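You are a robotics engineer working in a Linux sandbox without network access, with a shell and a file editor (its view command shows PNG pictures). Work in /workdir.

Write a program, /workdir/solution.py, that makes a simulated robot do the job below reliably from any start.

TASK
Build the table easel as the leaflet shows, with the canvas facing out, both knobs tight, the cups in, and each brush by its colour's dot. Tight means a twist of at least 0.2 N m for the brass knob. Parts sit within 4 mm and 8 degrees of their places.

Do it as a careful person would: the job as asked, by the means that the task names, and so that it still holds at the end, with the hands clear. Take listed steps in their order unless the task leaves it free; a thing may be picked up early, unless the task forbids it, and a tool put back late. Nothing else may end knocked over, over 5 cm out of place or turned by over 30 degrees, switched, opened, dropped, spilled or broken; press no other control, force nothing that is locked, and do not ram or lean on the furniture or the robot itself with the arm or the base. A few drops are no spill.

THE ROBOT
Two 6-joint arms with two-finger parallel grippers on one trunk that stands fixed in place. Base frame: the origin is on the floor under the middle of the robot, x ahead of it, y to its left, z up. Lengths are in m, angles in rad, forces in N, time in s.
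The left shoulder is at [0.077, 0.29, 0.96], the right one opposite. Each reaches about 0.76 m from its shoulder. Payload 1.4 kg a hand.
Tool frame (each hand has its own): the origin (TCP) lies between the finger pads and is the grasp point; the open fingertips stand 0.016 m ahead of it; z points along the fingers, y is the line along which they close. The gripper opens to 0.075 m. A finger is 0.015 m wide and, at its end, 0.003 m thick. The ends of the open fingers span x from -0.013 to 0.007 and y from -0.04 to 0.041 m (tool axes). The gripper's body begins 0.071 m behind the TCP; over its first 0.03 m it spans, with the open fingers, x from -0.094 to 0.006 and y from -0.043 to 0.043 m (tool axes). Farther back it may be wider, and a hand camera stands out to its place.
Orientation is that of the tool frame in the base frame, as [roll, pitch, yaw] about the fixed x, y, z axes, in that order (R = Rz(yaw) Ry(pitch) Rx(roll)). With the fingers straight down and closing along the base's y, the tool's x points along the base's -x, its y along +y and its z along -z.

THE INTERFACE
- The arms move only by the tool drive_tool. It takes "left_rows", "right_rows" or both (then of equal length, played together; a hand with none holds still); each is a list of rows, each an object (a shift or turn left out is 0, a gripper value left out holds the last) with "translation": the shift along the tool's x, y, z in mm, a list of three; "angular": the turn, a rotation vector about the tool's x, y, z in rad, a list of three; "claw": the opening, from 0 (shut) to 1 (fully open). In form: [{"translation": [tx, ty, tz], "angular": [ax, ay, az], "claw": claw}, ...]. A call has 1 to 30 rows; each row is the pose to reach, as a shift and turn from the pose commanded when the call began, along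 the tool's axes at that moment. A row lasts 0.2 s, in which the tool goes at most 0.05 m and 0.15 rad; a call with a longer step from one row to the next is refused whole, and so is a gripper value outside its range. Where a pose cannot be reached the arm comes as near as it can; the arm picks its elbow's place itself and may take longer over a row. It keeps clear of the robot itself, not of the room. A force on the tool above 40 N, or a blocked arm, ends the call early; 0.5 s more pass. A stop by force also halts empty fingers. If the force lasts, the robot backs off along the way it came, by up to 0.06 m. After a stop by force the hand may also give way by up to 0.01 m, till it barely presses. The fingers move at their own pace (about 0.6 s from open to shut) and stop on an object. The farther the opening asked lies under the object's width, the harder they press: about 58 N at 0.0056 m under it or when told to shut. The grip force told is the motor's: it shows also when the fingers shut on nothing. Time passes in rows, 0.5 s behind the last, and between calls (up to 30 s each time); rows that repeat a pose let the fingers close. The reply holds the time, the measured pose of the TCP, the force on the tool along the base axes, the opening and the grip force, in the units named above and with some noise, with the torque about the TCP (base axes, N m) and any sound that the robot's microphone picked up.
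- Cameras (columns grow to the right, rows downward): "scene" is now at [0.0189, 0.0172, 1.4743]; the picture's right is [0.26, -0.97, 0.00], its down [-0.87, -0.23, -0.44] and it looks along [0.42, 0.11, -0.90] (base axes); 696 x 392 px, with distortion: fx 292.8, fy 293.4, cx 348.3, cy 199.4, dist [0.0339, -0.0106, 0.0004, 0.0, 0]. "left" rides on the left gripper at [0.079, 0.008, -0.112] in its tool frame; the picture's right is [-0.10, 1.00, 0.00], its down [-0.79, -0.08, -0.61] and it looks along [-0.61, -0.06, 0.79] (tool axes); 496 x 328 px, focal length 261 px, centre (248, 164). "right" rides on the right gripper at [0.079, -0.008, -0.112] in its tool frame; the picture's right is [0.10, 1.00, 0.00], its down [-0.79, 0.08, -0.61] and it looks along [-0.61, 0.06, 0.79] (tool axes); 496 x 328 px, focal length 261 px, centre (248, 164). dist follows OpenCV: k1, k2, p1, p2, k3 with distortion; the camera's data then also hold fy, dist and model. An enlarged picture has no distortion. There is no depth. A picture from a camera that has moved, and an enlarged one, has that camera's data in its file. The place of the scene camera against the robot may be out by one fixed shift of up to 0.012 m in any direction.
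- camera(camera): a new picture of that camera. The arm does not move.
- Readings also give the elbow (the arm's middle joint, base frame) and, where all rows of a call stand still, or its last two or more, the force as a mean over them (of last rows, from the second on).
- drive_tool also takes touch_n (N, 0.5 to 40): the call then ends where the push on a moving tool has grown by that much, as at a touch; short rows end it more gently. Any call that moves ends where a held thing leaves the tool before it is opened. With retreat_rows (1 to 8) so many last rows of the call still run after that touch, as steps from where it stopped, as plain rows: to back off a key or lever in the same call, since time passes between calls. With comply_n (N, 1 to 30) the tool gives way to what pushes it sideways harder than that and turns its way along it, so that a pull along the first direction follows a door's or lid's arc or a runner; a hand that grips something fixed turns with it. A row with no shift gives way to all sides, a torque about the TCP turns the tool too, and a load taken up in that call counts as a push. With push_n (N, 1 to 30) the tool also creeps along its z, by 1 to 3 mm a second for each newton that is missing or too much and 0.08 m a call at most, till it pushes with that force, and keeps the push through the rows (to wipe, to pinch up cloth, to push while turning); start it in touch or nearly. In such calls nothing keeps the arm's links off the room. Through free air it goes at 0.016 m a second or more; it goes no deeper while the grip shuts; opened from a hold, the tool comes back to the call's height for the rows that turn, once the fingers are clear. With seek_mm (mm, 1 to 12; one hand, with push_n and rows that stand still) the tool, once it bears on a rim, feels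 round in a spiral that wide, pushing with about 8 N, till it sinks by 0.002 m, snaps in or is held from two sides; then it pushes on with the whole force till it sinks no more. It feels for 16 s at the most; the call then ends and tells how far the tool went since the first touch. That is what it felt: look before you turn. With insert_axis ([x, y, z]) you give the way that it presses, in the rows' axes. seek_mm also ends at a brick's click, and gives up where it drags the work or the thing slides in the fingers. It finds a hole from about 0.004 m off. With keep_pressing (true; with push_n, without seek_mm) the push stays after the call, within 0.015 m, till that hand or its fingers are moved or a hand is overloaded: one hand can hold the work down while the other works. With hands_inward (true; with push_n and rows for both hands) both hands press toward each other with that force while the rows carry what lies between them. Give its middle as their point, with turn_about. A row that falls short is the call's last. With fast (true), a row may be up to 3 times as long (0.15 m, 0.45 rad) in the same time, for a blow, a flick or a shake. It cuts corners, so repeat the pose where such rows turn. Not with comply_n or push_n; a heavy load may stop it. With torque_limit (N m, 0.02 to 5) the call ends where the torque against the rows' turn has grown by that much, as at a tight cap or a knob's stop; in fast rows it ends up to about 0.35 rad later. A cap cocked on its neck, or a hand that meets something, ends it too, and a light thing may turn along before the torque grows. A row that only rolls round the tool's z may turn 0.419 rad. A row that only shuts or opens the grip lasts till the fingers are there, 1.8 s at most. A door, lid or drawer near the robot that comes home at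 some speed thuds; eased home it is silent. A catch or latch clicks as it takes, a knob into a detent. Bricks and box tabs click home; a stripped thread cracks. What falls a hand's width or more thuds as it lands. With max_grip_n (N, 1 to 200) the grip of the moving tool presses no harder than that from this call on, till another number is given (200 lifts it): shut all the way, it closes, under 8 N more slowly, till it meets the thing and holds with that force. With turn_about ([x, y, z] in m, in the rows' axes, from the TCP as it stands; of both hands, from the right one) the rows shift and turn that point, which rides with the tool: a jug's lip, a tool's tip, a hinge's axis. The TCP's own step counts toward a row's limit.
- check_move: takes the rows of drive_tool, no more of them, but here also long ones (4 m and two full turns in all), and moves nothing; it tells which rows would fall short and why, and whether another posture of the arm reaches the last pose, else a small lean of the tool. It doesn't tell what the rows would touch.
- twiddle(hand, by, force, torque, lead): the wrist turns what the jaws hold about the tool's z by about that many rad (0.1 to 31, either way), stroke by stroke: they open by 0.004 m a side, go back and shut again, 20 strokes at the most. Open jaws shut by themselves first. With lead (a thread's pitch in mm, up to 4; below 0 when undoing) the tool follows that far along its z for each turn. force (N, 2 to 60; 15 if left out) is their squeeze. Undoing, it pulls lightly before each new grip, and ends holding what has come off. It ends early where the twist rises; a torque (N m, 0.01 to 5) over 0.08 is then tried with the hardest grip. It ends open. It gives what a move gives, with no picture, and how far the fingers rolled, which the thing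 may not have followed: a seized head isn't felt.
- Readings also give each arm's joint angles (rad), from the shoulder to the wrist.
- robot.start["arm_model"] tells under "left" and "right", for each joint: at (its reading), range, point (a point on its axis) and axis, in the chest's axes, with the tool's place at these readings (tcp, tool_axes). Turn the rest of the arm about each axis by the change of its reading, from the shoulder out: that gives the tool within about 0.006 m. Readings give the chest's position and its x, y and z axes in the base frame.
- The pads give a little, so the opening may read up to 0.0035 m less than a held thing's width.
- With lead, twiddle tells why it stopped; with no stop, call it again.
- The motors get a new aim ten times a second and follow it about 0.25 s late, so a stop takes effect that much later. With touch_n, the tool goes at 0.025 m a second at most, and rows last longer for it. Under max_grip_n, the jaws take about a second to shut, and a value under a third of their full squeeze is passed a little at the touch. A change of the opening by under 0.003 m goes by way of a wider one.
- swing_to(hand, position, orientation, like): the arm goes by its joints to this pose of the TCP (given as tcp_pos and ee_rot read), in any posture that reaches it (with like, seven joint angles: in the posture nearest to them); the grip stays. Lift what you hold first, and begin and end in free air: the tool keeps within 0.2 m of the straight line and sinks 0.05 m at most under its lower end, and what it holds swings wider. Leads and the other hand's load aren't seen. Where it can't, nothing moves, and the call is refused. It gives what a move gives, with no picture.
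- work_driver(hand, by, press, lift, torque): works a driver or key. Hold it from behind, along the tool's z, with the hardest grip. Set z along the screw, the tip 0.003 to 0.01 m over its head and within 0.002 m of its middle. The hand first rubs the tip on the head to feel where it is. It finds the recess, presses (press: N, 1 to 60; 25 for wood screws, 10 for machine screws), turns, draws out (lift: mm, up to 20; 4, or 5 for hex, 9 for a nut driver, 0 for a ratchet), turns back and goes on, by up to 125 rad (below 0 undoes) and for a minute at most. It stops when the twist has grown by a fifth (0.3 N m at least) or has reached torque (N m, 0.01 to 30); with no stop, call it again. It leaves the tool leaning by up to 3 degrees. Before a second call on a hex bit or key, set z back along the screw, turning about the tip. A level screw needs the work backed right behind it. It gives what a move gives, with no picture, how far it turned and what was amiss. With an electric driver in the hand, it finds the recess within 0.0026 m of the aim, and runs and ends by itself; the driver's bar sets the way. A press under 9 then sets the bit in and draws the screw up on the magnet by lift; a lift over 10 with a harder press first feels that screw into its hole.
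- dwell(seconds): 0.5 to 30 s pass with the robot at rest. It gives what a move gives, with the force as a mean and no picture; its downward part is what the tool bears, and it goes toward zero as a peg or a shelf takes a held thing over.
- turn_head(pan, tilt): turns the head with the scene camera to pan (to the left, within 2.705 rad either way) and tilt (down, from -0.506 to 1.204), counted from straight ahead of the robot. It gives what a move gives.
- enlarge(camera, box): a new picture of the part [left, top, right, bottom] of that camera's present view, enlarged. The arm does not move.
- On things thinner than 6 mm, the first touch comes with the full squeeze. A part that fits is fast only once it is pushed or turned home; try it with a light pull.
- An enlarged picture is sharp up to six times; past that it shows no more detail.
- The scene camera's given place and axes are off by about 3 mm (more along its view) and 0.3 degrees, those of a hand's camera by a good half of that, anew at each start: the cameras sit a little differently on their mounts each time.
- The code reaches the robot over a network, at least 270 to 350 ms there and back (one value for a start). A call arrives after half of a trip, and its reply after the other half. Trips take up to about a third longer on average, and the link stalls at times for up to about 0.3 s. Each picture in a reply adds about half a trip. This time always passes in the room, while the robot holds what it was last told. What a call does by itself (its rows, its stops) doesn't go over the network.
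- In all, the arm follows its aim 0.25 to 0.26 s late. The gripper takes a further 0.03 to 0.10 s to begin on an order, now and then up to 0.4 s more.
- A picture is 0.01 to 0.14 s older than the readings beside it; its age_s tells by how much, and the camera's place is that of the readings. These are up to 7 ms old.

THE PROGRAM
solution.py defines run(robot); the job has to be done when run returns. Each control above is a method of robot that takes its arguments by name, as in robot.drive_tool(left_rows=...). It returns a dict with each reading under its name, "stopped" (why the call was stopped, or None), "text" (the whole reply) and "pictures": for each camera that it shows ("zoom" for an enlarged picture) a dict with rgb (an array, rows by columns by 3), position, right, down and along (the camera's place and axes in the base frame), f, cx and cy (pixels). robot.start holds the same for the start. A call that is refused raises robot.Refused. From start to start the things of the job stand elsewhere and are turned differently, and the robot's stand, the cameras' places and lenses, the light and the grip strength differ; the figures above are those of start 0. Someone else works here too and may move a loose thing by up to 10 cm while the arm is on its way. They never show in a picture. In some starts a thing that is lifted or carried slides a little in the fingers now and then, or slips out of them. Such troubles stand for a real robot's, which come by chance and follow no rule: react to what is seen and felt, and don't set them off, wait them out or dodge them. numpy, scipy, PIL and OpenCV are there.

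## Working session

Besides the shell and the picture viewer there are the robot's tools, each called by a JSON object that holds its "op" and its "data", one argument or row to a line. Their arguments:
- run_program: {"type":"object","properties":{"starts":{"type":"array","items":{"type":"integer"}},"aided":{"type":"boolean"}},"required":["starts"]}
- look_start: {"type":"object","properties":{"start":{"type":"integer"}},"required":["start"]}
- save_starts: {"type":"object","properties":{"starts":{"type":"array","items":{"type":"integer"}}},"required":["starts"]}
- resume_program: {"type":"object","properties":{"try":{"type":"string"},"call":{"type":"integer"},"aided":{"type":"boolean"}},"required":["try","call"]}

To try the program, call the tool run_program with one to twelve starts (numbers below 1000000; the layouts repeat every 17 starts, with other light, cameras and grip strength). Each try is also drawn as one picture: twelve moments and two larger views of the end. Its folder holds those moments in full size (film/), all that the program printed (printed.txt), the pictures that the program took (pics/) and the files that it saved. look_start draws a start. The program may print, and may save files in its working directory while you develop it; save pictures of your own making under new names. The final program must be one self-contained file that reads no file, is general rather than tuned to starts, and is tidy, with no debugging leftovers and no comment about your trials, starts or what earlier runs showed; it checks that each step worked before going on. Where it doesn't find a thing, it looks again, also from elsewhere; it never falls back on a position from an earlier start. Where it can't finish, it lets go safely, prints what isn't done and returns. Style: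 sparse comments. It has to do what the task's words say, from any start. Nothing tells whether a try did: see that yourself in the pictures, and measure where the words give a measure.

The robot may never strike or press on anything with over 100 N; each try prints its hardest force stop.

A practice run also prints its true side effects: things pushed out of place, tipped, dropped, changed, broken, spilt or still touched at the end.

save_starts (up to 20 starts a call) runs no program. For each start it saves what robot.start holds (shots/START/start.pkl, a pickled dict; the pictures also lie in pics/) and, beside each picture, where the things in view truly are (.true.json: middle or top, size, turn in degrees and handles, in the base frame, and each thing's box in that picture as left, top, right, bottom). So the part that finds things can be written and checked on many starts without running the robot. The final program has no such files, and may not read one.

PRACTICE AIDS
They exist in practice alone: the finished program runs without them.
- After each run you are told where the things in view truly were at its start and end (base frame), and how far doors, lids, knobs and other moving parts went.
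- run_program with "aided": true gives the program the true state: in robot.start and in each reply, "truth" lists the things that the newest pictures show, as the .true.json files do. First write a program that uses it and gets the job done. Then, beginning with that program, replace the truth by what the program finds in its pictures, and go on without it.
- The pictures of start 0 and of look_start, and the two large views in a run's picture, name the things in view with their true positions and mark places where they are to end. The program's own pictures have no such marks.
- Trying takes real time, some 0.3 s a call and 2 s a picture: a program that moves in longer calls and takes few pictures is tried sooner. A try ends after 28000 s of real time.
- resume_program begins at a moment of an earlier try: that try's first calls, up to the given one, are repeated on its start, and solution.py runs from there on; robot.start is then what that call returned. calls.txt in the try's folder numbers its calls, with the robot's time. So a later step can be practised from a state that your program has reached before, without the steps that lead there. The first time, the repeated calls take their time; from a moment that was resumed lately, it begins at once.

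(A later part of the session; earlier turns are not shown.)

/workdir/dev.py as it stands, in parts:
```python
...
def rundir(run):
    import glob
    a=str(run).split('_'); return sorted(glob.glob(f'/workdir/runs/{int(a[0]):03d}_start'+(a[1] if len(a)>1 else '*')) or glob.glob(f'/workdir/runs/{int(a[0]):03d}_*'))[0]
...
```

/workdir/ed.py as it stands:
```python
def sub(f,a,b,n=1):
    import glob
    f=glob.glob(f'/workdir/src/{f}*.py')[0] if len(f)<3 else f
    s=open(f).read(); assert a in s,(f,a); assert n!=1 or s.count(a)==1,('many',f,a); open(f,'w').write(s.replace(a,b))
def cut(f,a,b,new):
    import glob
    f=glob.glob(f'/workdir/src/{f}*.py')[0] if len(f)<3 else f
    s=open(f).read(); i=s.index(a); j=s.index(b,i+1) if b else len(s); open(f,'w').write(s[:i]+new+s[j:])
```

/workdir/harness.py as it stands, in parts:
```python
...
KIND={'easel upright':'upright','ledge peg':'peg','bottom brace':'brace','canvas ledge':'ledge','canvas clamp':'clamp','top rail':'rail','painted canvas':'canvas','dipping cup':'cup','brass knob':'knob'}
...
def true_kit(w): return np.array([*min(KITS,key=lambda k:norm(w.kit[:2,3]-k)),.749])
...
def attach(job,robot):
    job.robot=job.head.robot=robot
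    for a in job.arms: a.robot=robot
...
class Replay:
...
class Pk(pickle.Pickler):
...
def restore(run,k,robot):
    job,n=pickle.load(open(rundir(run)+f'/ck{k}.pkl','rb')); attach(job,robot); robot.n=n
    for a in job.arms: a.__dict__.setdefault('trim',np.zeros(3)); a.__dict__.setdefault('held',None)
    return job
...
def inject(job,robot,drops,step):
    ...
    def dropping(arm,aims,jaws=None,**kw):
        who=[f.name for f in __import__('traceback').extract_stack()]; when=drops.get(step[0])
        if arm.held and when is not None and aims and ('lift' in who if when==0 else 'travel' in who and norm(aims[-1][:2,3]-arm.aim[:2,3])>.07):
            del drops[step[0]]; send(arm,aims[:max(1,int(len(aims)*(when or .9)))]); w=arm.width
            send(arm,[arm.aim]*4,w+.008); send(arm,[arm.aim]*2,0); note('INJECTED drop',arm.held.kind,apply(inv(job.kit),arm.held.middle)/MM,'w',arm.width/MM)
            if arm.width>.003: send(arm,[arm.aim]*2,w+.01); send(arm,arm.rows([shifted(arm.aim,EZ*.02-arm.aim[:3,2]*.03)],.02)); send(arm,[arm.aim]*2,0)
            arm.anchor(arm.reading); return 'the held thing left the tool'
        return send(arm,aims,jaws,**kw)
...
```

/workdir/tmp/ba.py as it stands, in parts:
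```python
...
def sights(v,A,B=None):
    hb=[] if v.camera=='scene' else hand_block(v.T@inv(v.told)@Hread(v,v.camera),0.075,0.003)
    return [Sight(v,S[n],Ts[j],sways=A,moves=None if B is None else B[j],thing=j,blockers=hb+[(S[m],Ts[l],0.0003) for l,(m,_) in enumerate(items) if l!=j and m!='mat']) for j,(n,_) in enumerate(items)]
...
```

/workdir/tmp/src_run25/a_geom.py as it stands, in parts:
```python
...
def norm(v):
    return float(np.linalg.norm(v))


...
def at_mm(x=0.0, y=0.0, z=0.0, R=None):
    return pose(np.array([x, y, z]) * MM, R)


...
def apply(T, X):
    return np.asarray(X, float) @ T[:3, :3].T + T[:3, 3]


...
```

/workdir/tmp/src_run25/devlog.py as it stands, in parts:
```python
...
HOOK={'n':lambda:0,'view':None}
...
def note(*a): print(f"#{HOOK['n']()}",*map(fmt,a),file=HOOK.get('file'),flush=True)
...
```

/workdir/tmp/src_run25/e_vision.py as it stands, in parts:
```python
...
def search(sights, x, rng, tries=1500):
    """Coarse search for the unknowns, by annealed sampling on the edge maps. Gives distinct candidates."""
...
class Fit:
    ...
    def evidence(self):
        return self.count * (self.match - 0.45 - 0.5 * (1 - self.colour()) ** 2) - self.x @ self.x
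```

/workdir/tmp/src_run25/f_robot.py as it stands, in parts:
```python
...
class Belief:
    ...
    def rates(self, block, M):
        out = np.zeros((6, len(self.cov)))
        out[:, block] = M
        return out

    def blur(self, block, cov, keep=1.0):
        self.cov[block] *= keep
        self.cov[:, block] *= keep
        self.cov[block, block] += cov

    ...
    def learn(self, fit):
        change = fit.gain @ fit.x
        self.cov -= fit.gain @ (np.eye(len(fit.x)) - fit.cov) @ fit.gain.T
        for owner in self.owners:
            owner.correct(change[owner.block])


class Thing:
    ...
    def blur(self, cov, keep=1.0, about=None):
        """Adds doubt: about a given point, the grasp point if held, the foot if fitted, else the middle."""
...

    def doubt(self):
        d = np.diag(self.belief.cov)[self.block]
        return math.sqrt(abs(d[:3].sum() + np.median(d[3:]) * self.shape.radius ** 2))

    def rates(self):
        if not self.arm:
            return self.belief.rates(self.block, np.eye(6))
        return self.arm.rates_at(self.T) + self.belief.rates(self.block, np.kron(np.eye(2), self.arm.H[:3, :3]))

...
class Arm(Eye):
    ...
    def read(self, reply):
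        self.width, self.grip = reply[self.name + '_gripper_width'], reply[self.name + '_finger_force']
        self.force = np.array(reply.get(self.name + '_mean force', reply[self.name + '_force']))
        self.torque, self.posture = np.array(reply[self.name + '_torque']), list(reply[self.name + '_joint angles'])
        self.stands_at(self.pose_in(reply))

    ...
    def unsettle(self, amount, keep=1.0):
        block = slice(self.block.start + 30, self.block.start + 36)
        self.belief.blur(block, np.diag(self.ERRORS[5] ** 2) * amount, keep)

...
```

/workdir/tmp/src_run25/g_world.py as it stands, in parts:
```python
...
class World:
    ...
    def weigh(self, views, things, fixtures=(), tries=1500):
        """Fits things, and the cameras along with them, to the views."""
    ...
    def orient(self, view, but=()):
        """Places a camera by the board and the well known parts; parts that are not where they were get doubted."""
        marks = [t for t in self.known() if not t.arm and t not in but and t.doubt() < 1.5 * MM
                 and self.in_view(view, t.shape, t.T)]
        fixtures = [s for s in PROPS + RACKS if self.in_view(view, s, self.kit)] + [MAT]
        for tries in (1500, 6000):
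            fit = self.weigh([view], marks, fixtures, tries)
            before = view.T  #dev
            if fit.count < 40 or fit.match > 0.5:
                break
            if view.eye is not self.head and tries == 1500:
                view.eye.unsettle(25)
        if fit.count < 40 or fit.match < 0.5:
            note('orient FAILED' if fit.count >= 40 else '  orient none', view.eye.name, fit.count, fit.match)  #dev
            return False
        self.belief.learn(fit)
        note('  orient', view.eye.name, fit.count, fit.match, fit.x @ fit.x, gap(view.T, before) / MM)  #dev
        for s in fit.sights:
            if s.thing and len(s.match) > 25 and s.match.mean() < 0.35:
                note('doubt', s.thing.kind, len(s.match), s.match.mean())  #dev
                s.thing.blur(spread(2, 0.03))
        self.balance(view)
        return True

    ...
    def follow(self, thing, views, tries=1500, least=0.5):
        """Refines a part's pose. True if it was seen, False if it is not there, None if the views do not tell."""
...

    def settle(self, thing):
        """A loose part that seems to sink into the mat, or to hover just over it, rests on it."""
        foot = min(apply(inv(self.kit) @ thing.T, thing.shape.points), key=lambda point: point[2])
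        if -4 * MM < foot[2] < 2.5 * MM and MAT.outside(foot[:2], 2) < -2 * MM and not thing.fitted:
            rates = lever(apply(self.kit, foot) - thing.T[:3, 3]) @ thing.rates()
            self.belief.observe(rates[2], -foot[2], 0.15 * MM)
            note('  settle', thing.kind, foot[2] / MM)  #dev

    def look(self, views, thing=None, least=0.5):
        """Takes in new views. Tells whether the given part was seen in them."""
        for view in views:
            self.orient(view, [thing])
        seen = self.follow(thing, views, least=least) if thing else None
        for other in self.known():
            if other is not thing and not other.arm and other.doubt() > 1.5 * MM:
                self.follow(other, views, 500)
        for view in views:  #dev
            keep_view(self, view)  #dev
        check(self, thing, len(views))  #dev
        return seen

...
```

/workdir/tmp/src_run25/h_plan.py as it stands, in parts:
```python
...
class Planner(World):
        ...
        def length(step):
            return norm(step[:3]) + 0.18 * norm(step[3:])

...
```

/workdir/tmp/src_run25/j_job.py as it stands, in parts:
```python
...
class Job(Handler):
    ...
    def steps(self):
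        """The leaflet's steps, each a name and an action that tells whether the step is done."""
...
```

View /workdir/tmp/m.png

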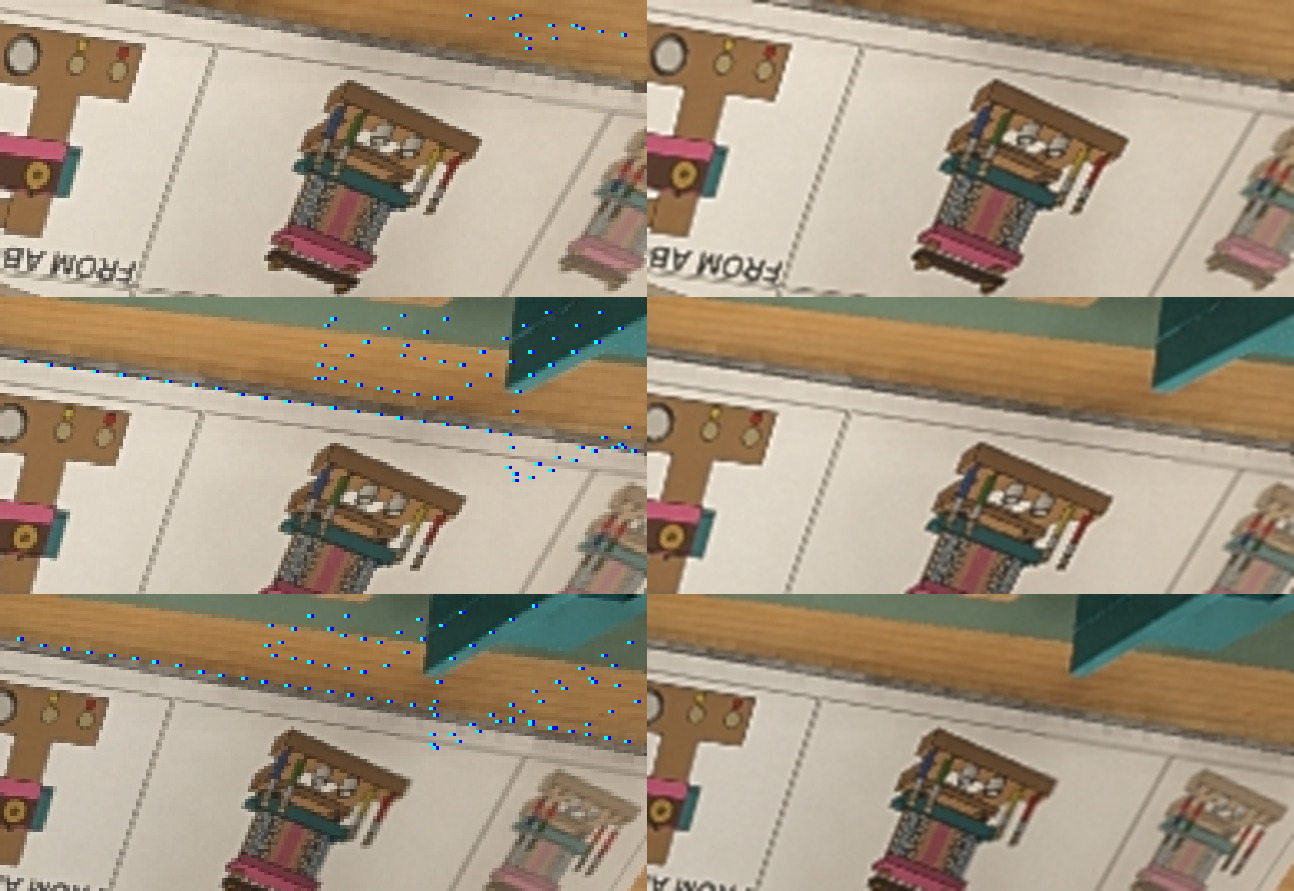

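```bash
cd /workdir && cat > tmp/slips.py <<'E'
import glob,re,numpy as np
for f in sorted(glob.glob('runs/01[579]_start*/log.txt')+glob.glob('runs/02[0-9]_start*/log.txt')):
    L=open(f).read().splitlines(); carries=0
    for i,l in enumerate(L):
        if ' lift ' in l:
            carries+=1; seg=[]
            for m in L[i+1:i+40]:
                if 'hover' in m or ' rub ' in m or 'SETBACK' in m or 'lift' in m or 'INJECTED' in m: 
                    end=m; break
                seg.append(m)
            kind=[m.split()[2+('FAILED' in m or 'UNSURE' in m)] for m in seg if ' follow ' in m and 'base' not in m][:1]
            errs=[np.array(re.search(r'err \[(.*?)\]',m)[1].split(),float) for m in seg if ' true ' in m]
            jumps=[np.array(re.search(r'\[(.*?)\]',m)[1].split(),float) for m in seg if kind and f'follow {kind[0]}' in m]
            if 'slipped' in end or 'left the' in end or any(abs(e[2])>5.5 for e in errs) or any(abs(j[2])>5 or np.linalg.norm(j[3:])>60 for j in jumps) or any('FAILED' in m for m in seg):
                print(f[5:16],l.split()[0],kind,'err',[e.tolist() for e in errs[:2]+errs[-1:]],'jump',max(jumps,key=lambda j:np.linalg.norm(j*[1,1,1,.1,.1,.1])).round().tolist() if jumps else '','FAILED'*any('FAILED' in m for m in seg),end[:50] if 'SET' in end else '')
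    print(f[5:16],'carries',carries)
E
python tmp/slips.py
```

```text
015_start0/ carries 0
017_start1/ #45 ['upright'] err [[-1.1, 0.1, 1.5], [-1.0, 0.4, 7.1], [0.1, -0.1, -0.3]] jump [2.0, -1.0, -7.0, -8.0, -10.0, 0.0]  
017_start1/ carries 3
017_start2/ carries 18
017_start5/ #45 ['upright'] err [[-0.4, 0.0, 1.5], [-0.3, 0.7, -10.2], [0.9, -0.5, -0.7]] jump [3.0, 2.0, 9.0, 12.0, -35.0, 1.0]  
017_start5/ carries 3
017_start9/ #292 ['peg'] err [[0.1, -1.2, -0.8], [-1.1, 0.7, -1.4], [0.1, 0.2, 0.2]] jump [1.0, -0.0, 1.0, 0.0, 1.0, -1.0] FAILED 
017_start9/ carries 5
019_start1/ carries 0
019_start9/ carries 0
020_start18 carries 1
020_start19 #88 ['upright'] err [[35.4, 3.1, -0.3], [32.7, 3.4, 0.3], [32.4, 3.9, -0.3]] jump [-2.0, -0.0, 0.0, -2.0, 15.0, 1.0] FAILED 
020_start19 carries 1
020_start22 #54 ['upright'] err [[-1.5, -0.5, 0.3], [0.9, 1.3, -6.2], [0.4, 0.0, 1.3]] jump [-0.0, 0.0, 5.0, 6.0, -15.0, 0.0]  
020_start22 #164 ['upright'] err [[2.0, 0.3, 0.6], [1.2, 0.3, -0.4], [0.4, -0.4, 0.0]] jump [-6.0, 1.0, -6.0, 3.0, 40.0, -1.0]  
020_start22 carries 2
020_start23 carries 1
021_start18 #53 ['upright'] err [[-1.0, -0.8, -0.8], [-1.6, -0.4, 5.6], [-0.2, -1.1, -0.6]] jump [3.0, -0.0, -5.0, -5.0, -12.0, 0.0]  
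021_start18 #239 ['peg'] err [[0.4, -0.1, -0.5], [0.7, 0.0, -0.7], [0.8, -0.0, -0.5]] jump [0.0, -0.0, 1.0, 0.0, 0.0, 2.0] FAILED 
021_start18 #273 ['ledge'] err [[-0.2, -0.9, 0.2], [0.5, -0.4, -0.8], [0.4, 0.2, -0.6]] jump [-0.0, 0.0, -0.0, 2.0, -1.0, -1.0] FAILED 
021_start18 #401 ['rail'] err [[-0.6, -0.6, -0.5], [0.3, -0.4, -0.2], [0.2, -0.3, -0.5]] jump [0.0, 0.0, 0.0, -3.0, -4.0, 3.0] FAILED 
021_start18 #598 ['knob'] err [[1.0, -0.3, -0.8], [3.0, 1.0, 1.2], [0.9, 1.6, 0.5]] jump [0.0, -0.0, 0.0, -30.0, 47.0, -4.0] FAILED 
021_start18 #786 ['red'] err [[0.0, 0.3, 0.4], [-0.8, -0.7, 0.5], [-0.7, -0.5, 0.1]] jump [1.0, -0.0, 0.0, -5.0, -12.0, 0.0] FAILED 
021_start18 #818 ['yellow'] err [[-0.3, -0.3, 0.0], [-0.1, -0.1, 0.5], [0.0, -0.1, -0.1]] jump [1.0, -0.0, -0.0, -5.0, -11.0, 0.0] FAILED 
021_start18 carries 20
021_start19 #306 ['ledge'] err [[32.5, 2.9, -0.0], [34.3, 2.5, -0.7], [34.5, 3.0, -0.9]] jump [1.0, -0.0, -0.0, -3.0, -3.0, -3.0] FAILED 
021_start19 #348 ['canvas'] err [[35.1, 3.6, 0.4], [34.4, 2.3, 0.4], [33.5, 2.9, 0.3]] jump [1.0, 5.0, -3.0, 56.0, -8.0, 0.0] FAILED 
021_start19 #444 ['clamp'] err [[32.1, 1.3, 0.0], [34.0, 2.7, 0.2], [34.3, 2.7, 0.7]] jump [0.0, 0.0, -1.0, 0.0, -31.0, -0.0] FAILED 
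021_start19 #512 ['knob'] err [] jump [-2.0, -1.0, 0.0, 1.0, 4.0, 0.0] FAILED 
021_start19 #659 ['knob'] err [[35.2, 2.4, -1.6], [33.9, 3.6, -1.2], [32.7, 3.2, -1.5]] jump [-1.0, 1.0, -1.0, 22.0, 70.0, -0.0]  
021_start19 #936 ['blue'] err [[35.0, 3.3, -0.1], [33.4, 2.5, 0.7], [33.8, 2.5, 0.8]] jump [1.0, -0.0, 0.0, -2.0, -23.0, -0.0] FAILED 
021_start19 carries 22
021_start22 #581 ['knob'] err [[0.2, -1.0, -0.7], [2.0, -0.7, -0.7], [0.0, -1.5, 0.1]] jump [-1.0, 0.0, -0.0, 41.0, 78.0, -1.0]  
021_start22 #713 ['cup'] err [[-0.4, -0.1, 0.3], [-0.9, -1.0, 0.7], [0.1, -0.4, 0.6]] jump [-1.0, -1.0, 1.0, -23.0, 20.0, 0.0] FAILED 
021_start22 #785 ['cup'] err [[-0.7, 0.1, -2.8], [-0.7, -0.6, -2.4], [0.3, -1.1, -2.3]] jump [1.0, -1.0, -6.0, 89.0, 91.0, 5.0]  
021_start22 #847 ['cup'] err [[-0.6, -0.7, -2.5], [0.8, -1.1, -2.5], [0.0, -1.4, -2.1]] jump [1.0, -1.0, -5.0, 89.0, 92.0, 5.0] FAILED #858 SETBACK right cup it is not seen in the hand
021_start22 carries 16
021_start23 #306 ['ledge'] err [[-0.5, 0.1, -0.2], [0.1, 0.1, -0.2], [0.1, -0.3, -0.8]] jump [-2.0, 0.0, -1.0, -1.0, 4.0, -2.0] FAILED 
021_start23 #344 ['canvas'] err [[0.1, 0.3, -0.3], [-0.1, -0.3, -0.3], [-0.6, -0.7, 0.1]] jump [1.0, 1.0, 1.0, 7.0, -9.0, -3.0] FAILED 
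021_start23 #375 ['clamp'] err [[-0.7, -0.3, 0.6], [-0.4, -0.5, 1.1], [0.1, -0.0, 0.0]] jump [0.0, 0.0, 1.0, 4.0, -26.0, -1.0] FAILED 
021_start23 #410 ['rail'] err [[-0.3, -0.5, 0.4], [-0.2, -0.7, -0.2], [-0.1, -0.2, -0.0]] jump [1.0, 0.0, -0.0, 1.0, 1.0, 0.0] FAILED 
021_start23 #572 ['knob'] err [[-0.5, -1.4, -0.4], [1.9, -0.8, -0.7], [-0.3, -0.1, 0.5]] jump [-2.0, 1.0, 1.0, 1.0, 1.0, 0.0] FAILED 
021_start23 carries 13
022_start20 #388 ['rail'] err [[-0.5, -0.4, 0.8], [1.1, 0.2, -0.1], [0.3, -0.3, -0.1]] jump [-0.0, 0.0, -7.0, -2.0, 8.0, -8.0]  
022_start20 #723 ['cup'] err [[-0.3, -0.1, -0.3], [-0.4, 0.1, 0.1], [-0.2, 0.6, -0.0]] jump [-2.0, -1.0, -0.0, -45.0, 69.0, -1.0]  
022_start20 carries 18
022_start24 #93 ['upright'] err [[1.1, -0.4, -2.4], [0.1, 0.2, -1.0], [0.2, -0.4, -0.1]] jump [1.0, 0.0, 0.0, 1.0, -13.0, -1.0] FAILED 
022_start24 #221 ['peg'] err [[0.4, -0.3, -0.3], [0.8, 0.4, -0.4], [1.0, 0.1, -0.1]] jump [-0.0, 0.0, 0.0, -0.0, 8.0, 5.0] FAILED 
022_start24 #524 ['knob'] err [[0.1, -1.6, -0.6], [2.8, 0.2, -1.3], [3.3, 0.5, -0.6]] jump [-1.0, -0.0, -0.0, 37.0, 71.0, -1.0]  
022_start24 carries 17
022_start30 carries 18
022_start39 carries 18
023_start21 #600 ['knob'] err [[-0.9, -0.2, 0.4], [1.3, 0.3, 0.2], [-0.1, -1.1, 1.0]] jump [-0.0, -0.0, 1.0, 58.0, 34.0, -3.0]  
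023_start21 carries 20
023_start25 #53 ['upright'] err [[-1.1, -0.3, -0.5], [-0.1, -0.2, 4.8], [0.6, -0.8, 1.6]] jump [1.0, -1.0, -5.0, -8.0, -6.0, -1.0]  
023_start25 #166 ['brace'] err [[2.5, -1.1, -5.0], [-1.4, -2.4, -4.4], [0.2, -0.0, -0.4]] jump [-2.0, -2.0, 2.0, -224.0, 30.0, -3.0] FAILED 
023_start25 #203 ['brace'] err [[1.4, -0.7, -2.4], [-0.5, 0.2, 0.3], [-0.5, 0.2, 0.3]] jump [1.0, 2.0, 2.0, 20.0, -58.0, -5.0]  
023_start25 carries 10
023_start27 #136 ['upright'] err [[-2.0, 0.2, -1.4], [-1.2, 0.0, -0.7], [-0.2, 0.5, 2.1]] jump [1.0, -0.0, 3.0, -1.0, -2.0, 1.0] FAILED 
023_start27 #214 ['peg'] err [[1.5, -0.2, -0.7], [0.2, -0.7, -0.9], [0.2, -0.7, -0.9]] jump [-0.0, 1.0, 1.0, 20.0, 6.0, 0.0] FAILED 
023_start27 #269 ['peg'] err [[0.9, 0.6, 0.3], [0.9, 0.6, 0.3]] jump [1.0, 0.0, 0.0, 0.0, -2.0, 2.0] FAILED 
023_start27 carries 6
023_start33 #53 ['upright'] err [[-1.1, 0.2, -0.5], [-0.8, 1.4, 7.0], [0.7, 0.0, -0.6]] jump [1.0, -2.0, -6.0, -9.0, -10.0, -3.0]  
023_start33 #299 ['ledge'] err [[4.6, -1.4, 1.0], [1.1, -5.1, 0.4], [1.3, -0.5, 3.8]] jump [3.0, 5.0, 2.0, -7.0, -318.0, -2.0] FAILED 
023_start33 #515 ['knob'] err [] jump [-0.0, 1.0, 0.0, 49.0, 73.0, 1.0]  
023_start33 carries 24
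024_start28 #414 ['rail'] err [[0.9, 0.5, -1.2], [0.6, -0.5, -1.1], [1.0, 0.1, -0.5]] jump [0.0, 0.0, 1.0, -5.0, -97.0, -1.0]  
024_start28 #854 ['cup'] err [[0.4, -0.2, 0.4], [0.4, -0.2, 0.4]] jump [-2.0, -1.0, 0.0, -31.0, 52.0, 0.0]  
024_start28 carries 23
024_start29 #53 ['upright'] err [[0.8, 0.2, -0.6], [1.3, -0.2, 6.8], [-0.2, 0.8, -0.1]] jump [0.0, -2.0, -6.0, -9.0, -13.0, 2.0]  
024_start29 carries 7
024_start42 carries 1
024_start44 #94 ['upright'] err [[1.1, -0.7, 0.9], [0.7, -0.2, 0.6], [0.0, -0.3, 1.8]] jump [2.0, 0.0, 1.0, 1.0, -14.0, -0.0] FAILED 
024_start44 #177 ['peg'] err [[1.3, -0.1, -0.9], [0.0, 1.6, -1.3], [0.0, 1.6, -1.3]] jump [0.0, 0.0, -0.0, -0.0, -4.0, -4.0] FAILED 
024_start44 #197 ['peg'] err [[-0.4, 2.8, -1.4], [0.8, -0.7, -0.4], [0.8, -0.7, -0.4]] jump [-2.0, 1.0, 1.0, 3.0, 5.0, -4.0] FAILED 
024_start44 #223 ['peg'] err [[1.1, -1.0, -0.2], [0.4, -0.0, 0.3], [0.3, -0.6, -0.1]] jump [-1.0, -0.0, 0.0, 0.0, -1.0, -4.0] FAILED 
024_start44 #255 ['peg'] err [[1.2, 0.3, -1.0], [1.2, 0.3, -1.0]] jump [0.0, 0.0, -0.0, -0.0, 16.0, 2.0] FAILED 
024_start44 carries 7
029_start12 #55 ['upright'] err [[0.8, -0.4, 10.2], [2.6, 1.1, 16.4], [0.9, 0.2, -0.9]] jump [4.0, -4.0, -17.0, -20.0, -59.0, 2.0]  
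029_start12 #99 ['upright'] err [[1.9, -1.0, -9.2], [0.7, -1.2, -11.2], [0.8, 0.0, -13.5]] jump [-2.0, 0.0, -3.0, 1.0, 11.0, -1.0]  
029_start12 #1707 ['upright'] err [[0.6, 0.7, -0.3], [-0.1, 0.2, 0.3], [0.9, -0.1, -0.8]] jump [-1.0, 1.0, -3.0, 5.0, 4.0, -1.0] FAILED 
029_start12 #1745 ['brace'] err [[0.3, -0.4, -0.0], [0.2, -0.4, 0.2], [0.7, -0.6, -0.4]] jump [-0.0, 0.0, 1.0, 4.0, 1.0, -3.0] FAILED 
029_start12 #2278 ['brace'] err [[-1.5, -0.1, 0.5], [-1.6, 0.8, 2.2], [-0.9, -0.5, 0.1]] jump [0.0, -0.0, -2.0, 5.0, -16.0, 38.0] FAILED 
029_start12 #2321 ['brace'] err [[-0.3, 1.8, 1.6], [-2.8, 2.7, -2.3], [-3.0, 2.0, -1.2]] jump [2.0, -3.0, 2.0, 5.0, -154.0, 15.0] FAILED 
029_start12 carries 7
029_start14 #711 ['cup'] err [[-0.1, 0.1, 0.1], [0.1, 0.1, -0.0], [0.1, -0.1, -0.2]] jump [-3.0, -1.0, -0.0, -23.0, 84.0, 0.0] FAILED 
029_start14 carries 17
029_start15 #54 ['upright'] err [[0.5, -0.2, -0.3], [-0.6, 1.4, 5.8], [0.2, 0.2, 2.4]] jump [1.0, -1.0, -4.0, -4.0, -13.0, 2.0]  
029_start15 #110 ['upright'] err [[2.8, 0.3, 9.8], [1.7, 0.0, 9.6], [0.2, -0.5, 6.3]] jump [4.0, 0.0, -1.0, 5.0, -49.0, 1.0]  
029_start15 carries 18
029_start8/ carries 19
```

```bash
cd /workdir && mkdir -p tmp/snap && cat > tmp/snap.py <<'E'
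"""snapshots of the job before each look at a held long part"""
from harness import *
import io
class Stop(Exception): pass
for run in sys.argv[2:]:
    R=Replay(run)
    for step in eval(sys.argv[1]):
        if not os.path.exists(rundir(run)+f'/ck{step}.pkl'): continue
        j=restore(run,step,R); devlog.HOOK.update(n=lambda:R.n,file=io.StringIO()); look=World.look; got=[]
        def spy(w,views,thing=None,least=.5):
            if thing and thing.arm and any(v.eye is not thing.arm for v in views):
                who=[f.name for f in __import__('traceback').extract_stack()]
                tr=[t for c in R.C[R.n-len(views)+1:R.n+1] for t in c[2].get('truth') or []]
                attach(w,None)
                for v in views+[a.whole for a in w.arms]+[w.head.whole]: v._tones=v._distances=v._hsv=None
                Pk(open(f'tmp/snap/{run}_{step}_{R.n:04d}.pkl','wb')).dump((w,views,thing,tr,who[-3:-1])); attach(w,R); got.append(R.n)
                if len(got)>=8: raise Stop
            return look(w,views,thing,least)
        World.look=spy; Job.let_go=lambda s,p:(_ for _ in ()).throw(Stop())
        try: j.steps()[step][1]()
        except (Stop,AssertionError,Setback,KeyError) as e: why=repr(e.__context__ or e)[:60]
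        World.look=look; print(run,step,got,why,flush=True)
E
(./py tmp/snap.py "[1,2,16]" 29_8 29_14 24_28 24_29 22_20 22_24 23_21 > tmp/s1.txt 2>&1 &); time ./py tmp/snap.py "[1,2,19]" 29_12 29_15 24_44 22_30 22_39 23_33 23_25; sleep 15; cat tmp/s1.txt
```

```text
29_12 1 [60, 63, 64, 67, 68, 73, 83] Stop()
29_12 2 [] Setback('it does not lie as it did')
29_15 1 [59, 62, 63, 66, 67, 75, 85, 93] Stop()
29_15 2 [115, 118, 119, 122, 123, 127, 137, 144] Stop()
29_15 19 [916, 919, 927] Stop()
24_44 1 [58, 61, 62, 65, 66, 70, 80] Stop()
24_44 2 [99, 102, 103, 106, 107, 111, 121] Stop()
22_30 1 [59, 62, 63, 66, 67, 73, 83] Stop()
22_30 2 [] Setback('the grasp missed')
22_30 19 [823, 827, 835] Stop()
22_39 1 [58, 61, 62, 65, 66, 71, 81, 89] Stop()
22_39 2 [163, 166, 167, 171, 182] Stop()
22_39 19 [895, 898, 906] Stop()
23_33 1 [58, 61, 62, 65, 66, 70, 80] Stop()
23_33 2 [99, 102, 103, 107, 118] Stop()
23_33 19 [1115, 1118, 1127] Stop()
23_25 1 [58, 61, 62, 65, 66, 71, 81] Stop()
23_25 2 [] Setback('the grasp missed')
29_8 1 [58, 61, 62, 65, 66, 71, 78, 84] Stop()
29_8 2 [115, 118, 119, 122, 123, 128, 138] Stop()
29_8 16 [778, 782, 790] Stop()
29_14 1 [59, 62, 63, 67, 78] Stop()
29_14 2 [101, 104, 105, 108, 109, 114, 124] Stop()
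29_14 16 [754, 757, 765] Stop()
24_28 1 [] Stop()
24_28 2 [125, 128, 129, 132, 133, 137, 147] Stop()
24_28 16 [953, 958, 966] Stop()
24_29 1 [58, 61, 62, 65, 66, 71, 78, 84] Stop()
24_29 2 [] Setback('the grasp missed')
22_20 1 [58, 61, 62, 65, 66, 71, 81] Stop()
22_20 2 [103, 106, 107, 110, 111, 116, 126] Stop()
22_20 16 [765, 768, 776] Stop()
22_24 1 [58, 61, 62, 66, 77] Stop()
22_24 2 [] AssertionError((91, 'drive_tool', 'camera'))
22_24 16 [735, 741, 749] Stop()
23_21 1 [59, 62, 63, 66, 67, 72] Stop()
23_21 2 [] Stop()
23_21 16 [] Stop()
real	2m13.468s
user	2m7.662s
sys	0m2.254s
```

```bash
cd /workdir && cat > tmp/e1.py <<'E'
from ed import *
sub('g','''            if fit.count < 40 or fit.match > 0.5:
                break
            if view.eye is not self.head and tries == 1500:
                view.eye.unsettle(25)
        if fit.count < 40 or fit.match < 0.5:
''','''            good = fit.count >= 40 and fit.match > 0.5 + 12 / fit.count
            if good or fit.count < 150:
                break
            if view.eye is not self.head and tries == 1500:
                view.eye.unsettle(25)
        if not good:
''')
sub('g','''    def settle(self, thing):''','''    def slid(self, thing, views):
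        """Whether the views show clearly that a part has slid along its length."""
        cov, least = self.belief.cov.copy(), max(self.weigh(views, [thing]).evidence(), 0) + 5
        thing.loosen(10)
        fit = self.weigh(views, [thing], tries=4000)
        if fit.evidence() > least:
            note('SLID', thing.kind, fit.evidence() - least, fit.sights[0].moves @ fit.x / MM)  #dev
            self.belief.learn(fit)
            return True
        self.belief.cov = cov
        return False

    def settle(self, thing):''')
sub('g','''        seen = self.follow(thing, views, least=least) if thing else None
''','''        tall = thing and thing.arm and thing.kind in SLOTS
        seen = thing and ((tall and self.slid(thing, views)) or self.follow(thing, views, least=least))
''')
sub('f','''    def doubt(self):''','''    def loosen(self, mm):
        """Adds doubt along the part's length."""
        way = np.append(self.place[:3, 2] * mm * MM, np.zeros(3))
        self.belief.blur(self.block, np.outer(way, way))

    def doubt(self):''')
E
./py tmp/e1.py; cat > tmp/sltest.py <<'E'
from harness import *
import io,glob
def err(w,x,tr):
    K=true_kit(w); m=apply(inv(w.kit),x.middle)
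    c=[m-(np.array(t['centre'])-K) for t in tr if KIND.get(t['name'],t['name'].split()[0])==x.kind]
    return min(c,key=norm) if c else np.full(3,np.nan)
files=sorted(f for p in sys.argv[2:] for f in glob.glob(f'tmp/snap/{p}*'))
for f in files:
    out=[]; blob=open(f,'rb').read()
    w,views,thing,tr,who=pickle.loads(blob); devlog.HOOK.update(n=lambda:0,file=io.StringIO())
    for v in views: w.orient(v,[thing])
    cache=[(v._tones,v._distances) for v in views]
    for v in views: v._tones=v._distances=None
    b=io.BytesIO(); Pk(b).dump((w,views,thing)); b=b.getvalue(); e0=err(w,thing,tr)
    for slip,wide in eval(sys.argv[1]):
        w,views,thing=pickle.loads(b); log=io.StringIO(); devlog.HOOK.update(n=lambda:0,file=log)
        for v,c in zip(views,cache): v._tones,v._distances=c
        thing.place=thing.place@at_mm(z=slip); thing.loosen(wide)
        s=w.slid(thing,views) or w.follow(thing,views); L=log.getvalue().split()
        r=thing.T[:3,2]@thing.rates()[:3]; sd=math.sqrt(r@w.belief.cov@r)/MM
        out.append(f"{err(w,thing,tr)[2]/MM:5.1f}±{sd:.1f}{('S'+L[3].split('.')[0]).ljust(3) if L[1:2]==['SLID'] else '   ' if s else ' ? '}")
    print(f[9:-4].ljust(14),(''.join(v.eye.name[0] for v in views)).ljust(3),f'{e0[2]/MM:5.1f} |',*out,flush=True)
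E
V="[(0,0),(0,6),(12,0),(12,6),(-12,0)]"; (./py tmp/sltest.py "$V" 29_8 29_14 > tmp/s1.txt 2>&1 &); time ./py tmp/sltest.py "$V" 29_12 29_15; sleep 20; cat tmp/s1.txt
```

```text
29_12_1_0060   rs   16.3 |  16.4±9.8     16.3±11.5     28.1±9.7     26.9±9.8      4.4±9.8   
29_12_1_0063   l    16.4 |  -0.7±1.4      7.6±1.5      1.6±1.4S3    1.9±1.4S0    1.1±1.4   
29_12_1_0064   l    -0.7 |  -0.1±0.6     -0.1±0.6     -0.1±0.6S20  -0.1±0.6     -0.1±0.6S7 
29_12_1_0067   l    -0.1 |  -0.2±0.3      0.0±2.3     11.8±0.3      7.7±1.2    -12.1±0.3   
29_12_1_0068   l    -0.2 |  -0.2±0.2     -0.4±0.4      3.4±0.4S3   -0.4±0.4    -12.3±0.3   
29_12_1_0073   rsl   0.1 |  -0.9±0.7     -0.9±0.7      1.6±0.7S12   1.6±0.7    -12.4±1.7   
29_12_1_0083   rsl   0.4 |   0.7±2.0      0.7±6.3     12.9±2.0     15.7±2.7    -11.3±2.0   
29_15_19_0916  rs    0.4 |   0.7±0.3      0.7±0.3      0.7±0.3S13   0.7±0.3      0.7±0.3S18
29_15_19_0919  rs    0.7 |   0.7±0.2      0.7±0.2      0.7±0.2S18   0.7±0.2      0.7±0.2S14
29_15_19_0927  rs    0.3 |   0.4±0.3      0.4±0.3     12.3±0.6     22.3±0.3    -11.7±0.6 ? 
29_15_1_0059   rs    5.8 |   5.8±6.2      5.8±8.6     17.3±6.1     16.2±6.1     -6.2±6.2   
29_15_1_0062   l     5.6 |   1.6±1.3      1.1±1.1      3.4±1.1      0.8±1.1     -1.9±1.4   
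29_15_1_0063   l     1.6 |   0.5±0.6      0.5±0.5      0.5±0.5S21   0.5±0.5S4    0.5±0.5S15
29_15_1_0066   l     0.5 |   0.1±0.3      0.3±1.2     12.2±0.3      0.9±1.2    -11.8±0.3   
29_15_1_0067   l     0.1 |   0.0±0.2      2.3±0.4      2.3±0.3S6    2.3±0.3    -11.8±0.2   
29_15_1_0075   rsl   1.4 |   2.4±0.8      2.4±0.8      2.4±0.8S9    2.4±0.8    -10.9±1.6   
29_15_1_0085   rsl   0.9 |   1.8±2.2      1.8±6.4     13.9±2.2     12.8±3.1    -10.2±2.2   
29_15_1_0093   rsl   0.2 |   0.1±1.6      0.1±6.2     12.5±1.2      9.2±3.8    -11.9±1.6   
29_15_2_0115   rs    9.5 |   9.5±2.0      9.5±6.3     21.5±1.5     18.5±2.6     -2.5±2.0   
29_15_2_0118   l    10.5 |   1.5±1.0S2    1.7±1.0      2.0±1.0S1    1.6±1.0S1   -0.0±0.9   
29_15_2_0119   l     9.8 |   0.1±0.3S24   0.1±0.3      0.1±0.3S28   0.1±0.3S2    0.0±0.3   
29_15_2_0122   l     9.5 |   9.5±0.9      0.2±0.9     21.2±0.8     18.5±2.3     -2.1±0.8   
29_15_2_0123   l     9.6 |   0.1±0.3S24   0.1±0.3     21.2±0.5      0.1±0.3S23   0.1±0.3S4 
29_15_2_0127   rsl   8.0 |  -0.4±0.4S18  -0.3±0.4     19.9±0.6     19.1±0.7     -0.4±0.4S1 
29_15_2_0137   rsl   6.9 |   0.2±0.4S3    0.3±0.4     18.9±0.7     16.3±0.8      0.2±0.4S2 
29_15_2_0144   rsl   6.3 |   0.3±0.3S2    0.3±0.3     18.3±0.7     18.1±1.5      0.2±0.3S2 
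29_14_16_0754  rs   -0.2 |  -0.3±0.2     -0.3±0.2     -0.3±0.2S12  -0.3±0.2     -0.3±0.2S13
29_14_16_0757  rs    0.4 |   0.4±0.2      0.4±0.2     12.0±0.3      0.4±0.2      0.4±0.2S9 
29_14_16_0765  rs   -0.4 |  -0.3±0.2     -0.3±0.2     21.8±0.2S1   21.8±0.2     -0.3±0.2S7 
29_14_1_0059   ls    0.1 |   0.5±1.6      0.4±2.0      1.0±2.0S17   1.8±2.0     -0.2±2.1S4 
29_14_1_0062   r     0.5 |   0.7±0.6      0.8±1.0     12.5±0.7      1.1±1.0    -11.3±0.7   
29_14_1_0063   r     0.9 |   0.3±0.2      0.1±0.3      0.1±0.3S17   0.2±0.3      0.1±0.3S14
29_14_1_0067   lsr  -0.1 |  -0.1±0.2     -0.1±0.2     -0.1±0.2S39  -0.1±0.2     -0.1±0.2S20
29_14_1_0078   lsr  -1.0 |  -0.2±0.5     -0.2±0.6     10.7±1.8      2.1±1.1     -0.2±0.5S3 
29_14_2_0101   rs   -0.8 |  -0.8±2.1     -0.8±6.4     10.9±1.6     10.4±1.7    -12.8±2.1   
29_14_2_0104   l    -1.0 |  -0.4±0.8     -0.2±0.8     -0.1±0.8S1    0.0±0.8     -0.4±0.9S0 
29_14_2_0105   l    -0.4 |  -0.3±0.4      1.9±0.4     -0.3±0.4S16  -0.3±0.4     -0.3±0.4S15
29_14_2_0108   l    -0.3 |  -0.4±0.3     -0.6±1.0     -0.5±1.0S4   -0.3±1.0     -0.8±0.9S2 
29_14_2_0109   l    -0.4 |  -0.5±0.2     -0.6±0.3     -0.5±0.3S21  -0.5±0.3     -0.5±0.4S18
29_14_2_0114   rsl  -0.2 |  -0.3±0.3     -0.3±0.3     -0.3±0.3S35  -0.3±0.4     -0.3±0.3S10
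29_14_2_0124   rsl  -0.3 |   0.1±0.4      0.3±0.4     11.7±0.7      7.0±0.7    -12.2±0.7   
29_8_16_0778   rs    0.2 |   0.2±0.4      0.2±0.4      0.2±0.4S20   0.2±0.4      0.2±0.4S12
29_8_16_0782   rs   -0.2 |  -0.1±0.4     -0.2±0.4     -0.2±0.4S16  -0.1±0.4     -0.2±0.4S9 
29_8_16_0790   rs    0.4 |   0.5±0.4      0.5±0.4     22.4±0.3S1   22.3±0.3      0.5±0.4S4 
29_8_1_0058    rs    3.7 |   3.7±8.0      3.7±10.0     16.1±7.9     16.4±7.9     -8.3±8.0   
29_8_1_0061    l     3.7 |   0.5±1.1      0.4±1.2     -0.0±1.1      0.1±1.2      0.2±1.2   
29_8_1_0062    l     0.4 |  -0.2±0.6S0   -0.2±0.6      1.9±0.7S18   1.8±0.7     -0.2±0.6S14
29_8_1_0065    l     1.7 |   1.8±0.3     -2.5±1.2     13.8±0.3      3.6±1.2    -10.1±0.4   
29_8_1_0066    l     1.8 |  -1.0±0.3S3   -1.0±0.3     -1.0±0.3S14  -2.5±0.3     -1.0±0.4S9 
29_8_1_0071    rsl   2.8 |   1.5±0.7     -0.5±0.7     -0.5±0.7S11  -0.5±0.7S7   -9.4±1.6   
29_8_1_0078    rsl   1.4 |   1.2±1.4      1.3±1.4      1.4±1.4S7    1.4±1.4S9  -10.9±2.1   
29_8_1_0084    rsl   2.0 |   1.2±1.0      1.0±1.0      1.0±1.0S9   11.3±1.0    -10.2±1.3   
29_8_2_0115    rs    1.8 |   1.8±2.0      1.8±6.3     13.9±1.8     14.3±2.3    -10.2±2.0   
29_8_2_0118    l     1.3 |   0.0±0.8     -0.4±0.9     -0.4±0.9S1   -0.2±0.9    -10.7±1.0   
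29_8_2_0119    l    -0.0 |  -0.6±0.3     -0.7±0.3     -0.7±0.3S14  -0.7±0.3S3   -0.7±0.3S15
29_8_2_0122    l     0.4 |   0.4±0.3      0.5±0.9     12.4±0.3      1.1±1.0     -3.8±0.9S0 
29_8_2_0123    l     0.4 |   0.3±0.3      2.4±0.3      2.5±0.3S10   2.5±0.3      0.1±0.3S12
29_8_2_0128    rsl  -0.0 |   0.3±0.3      0.3±0.3      0.3±0.3S28   0.3±0.3    -11.9±0.5   
29_8_2_0138    rsl  -0.2 |   0.2±0.3      0.3±0.3     11.8±0.7     13.6±1.7    -10.9±0.4   
real	0m22.085s
user	0m21.405s
sys	0m0.339s
```

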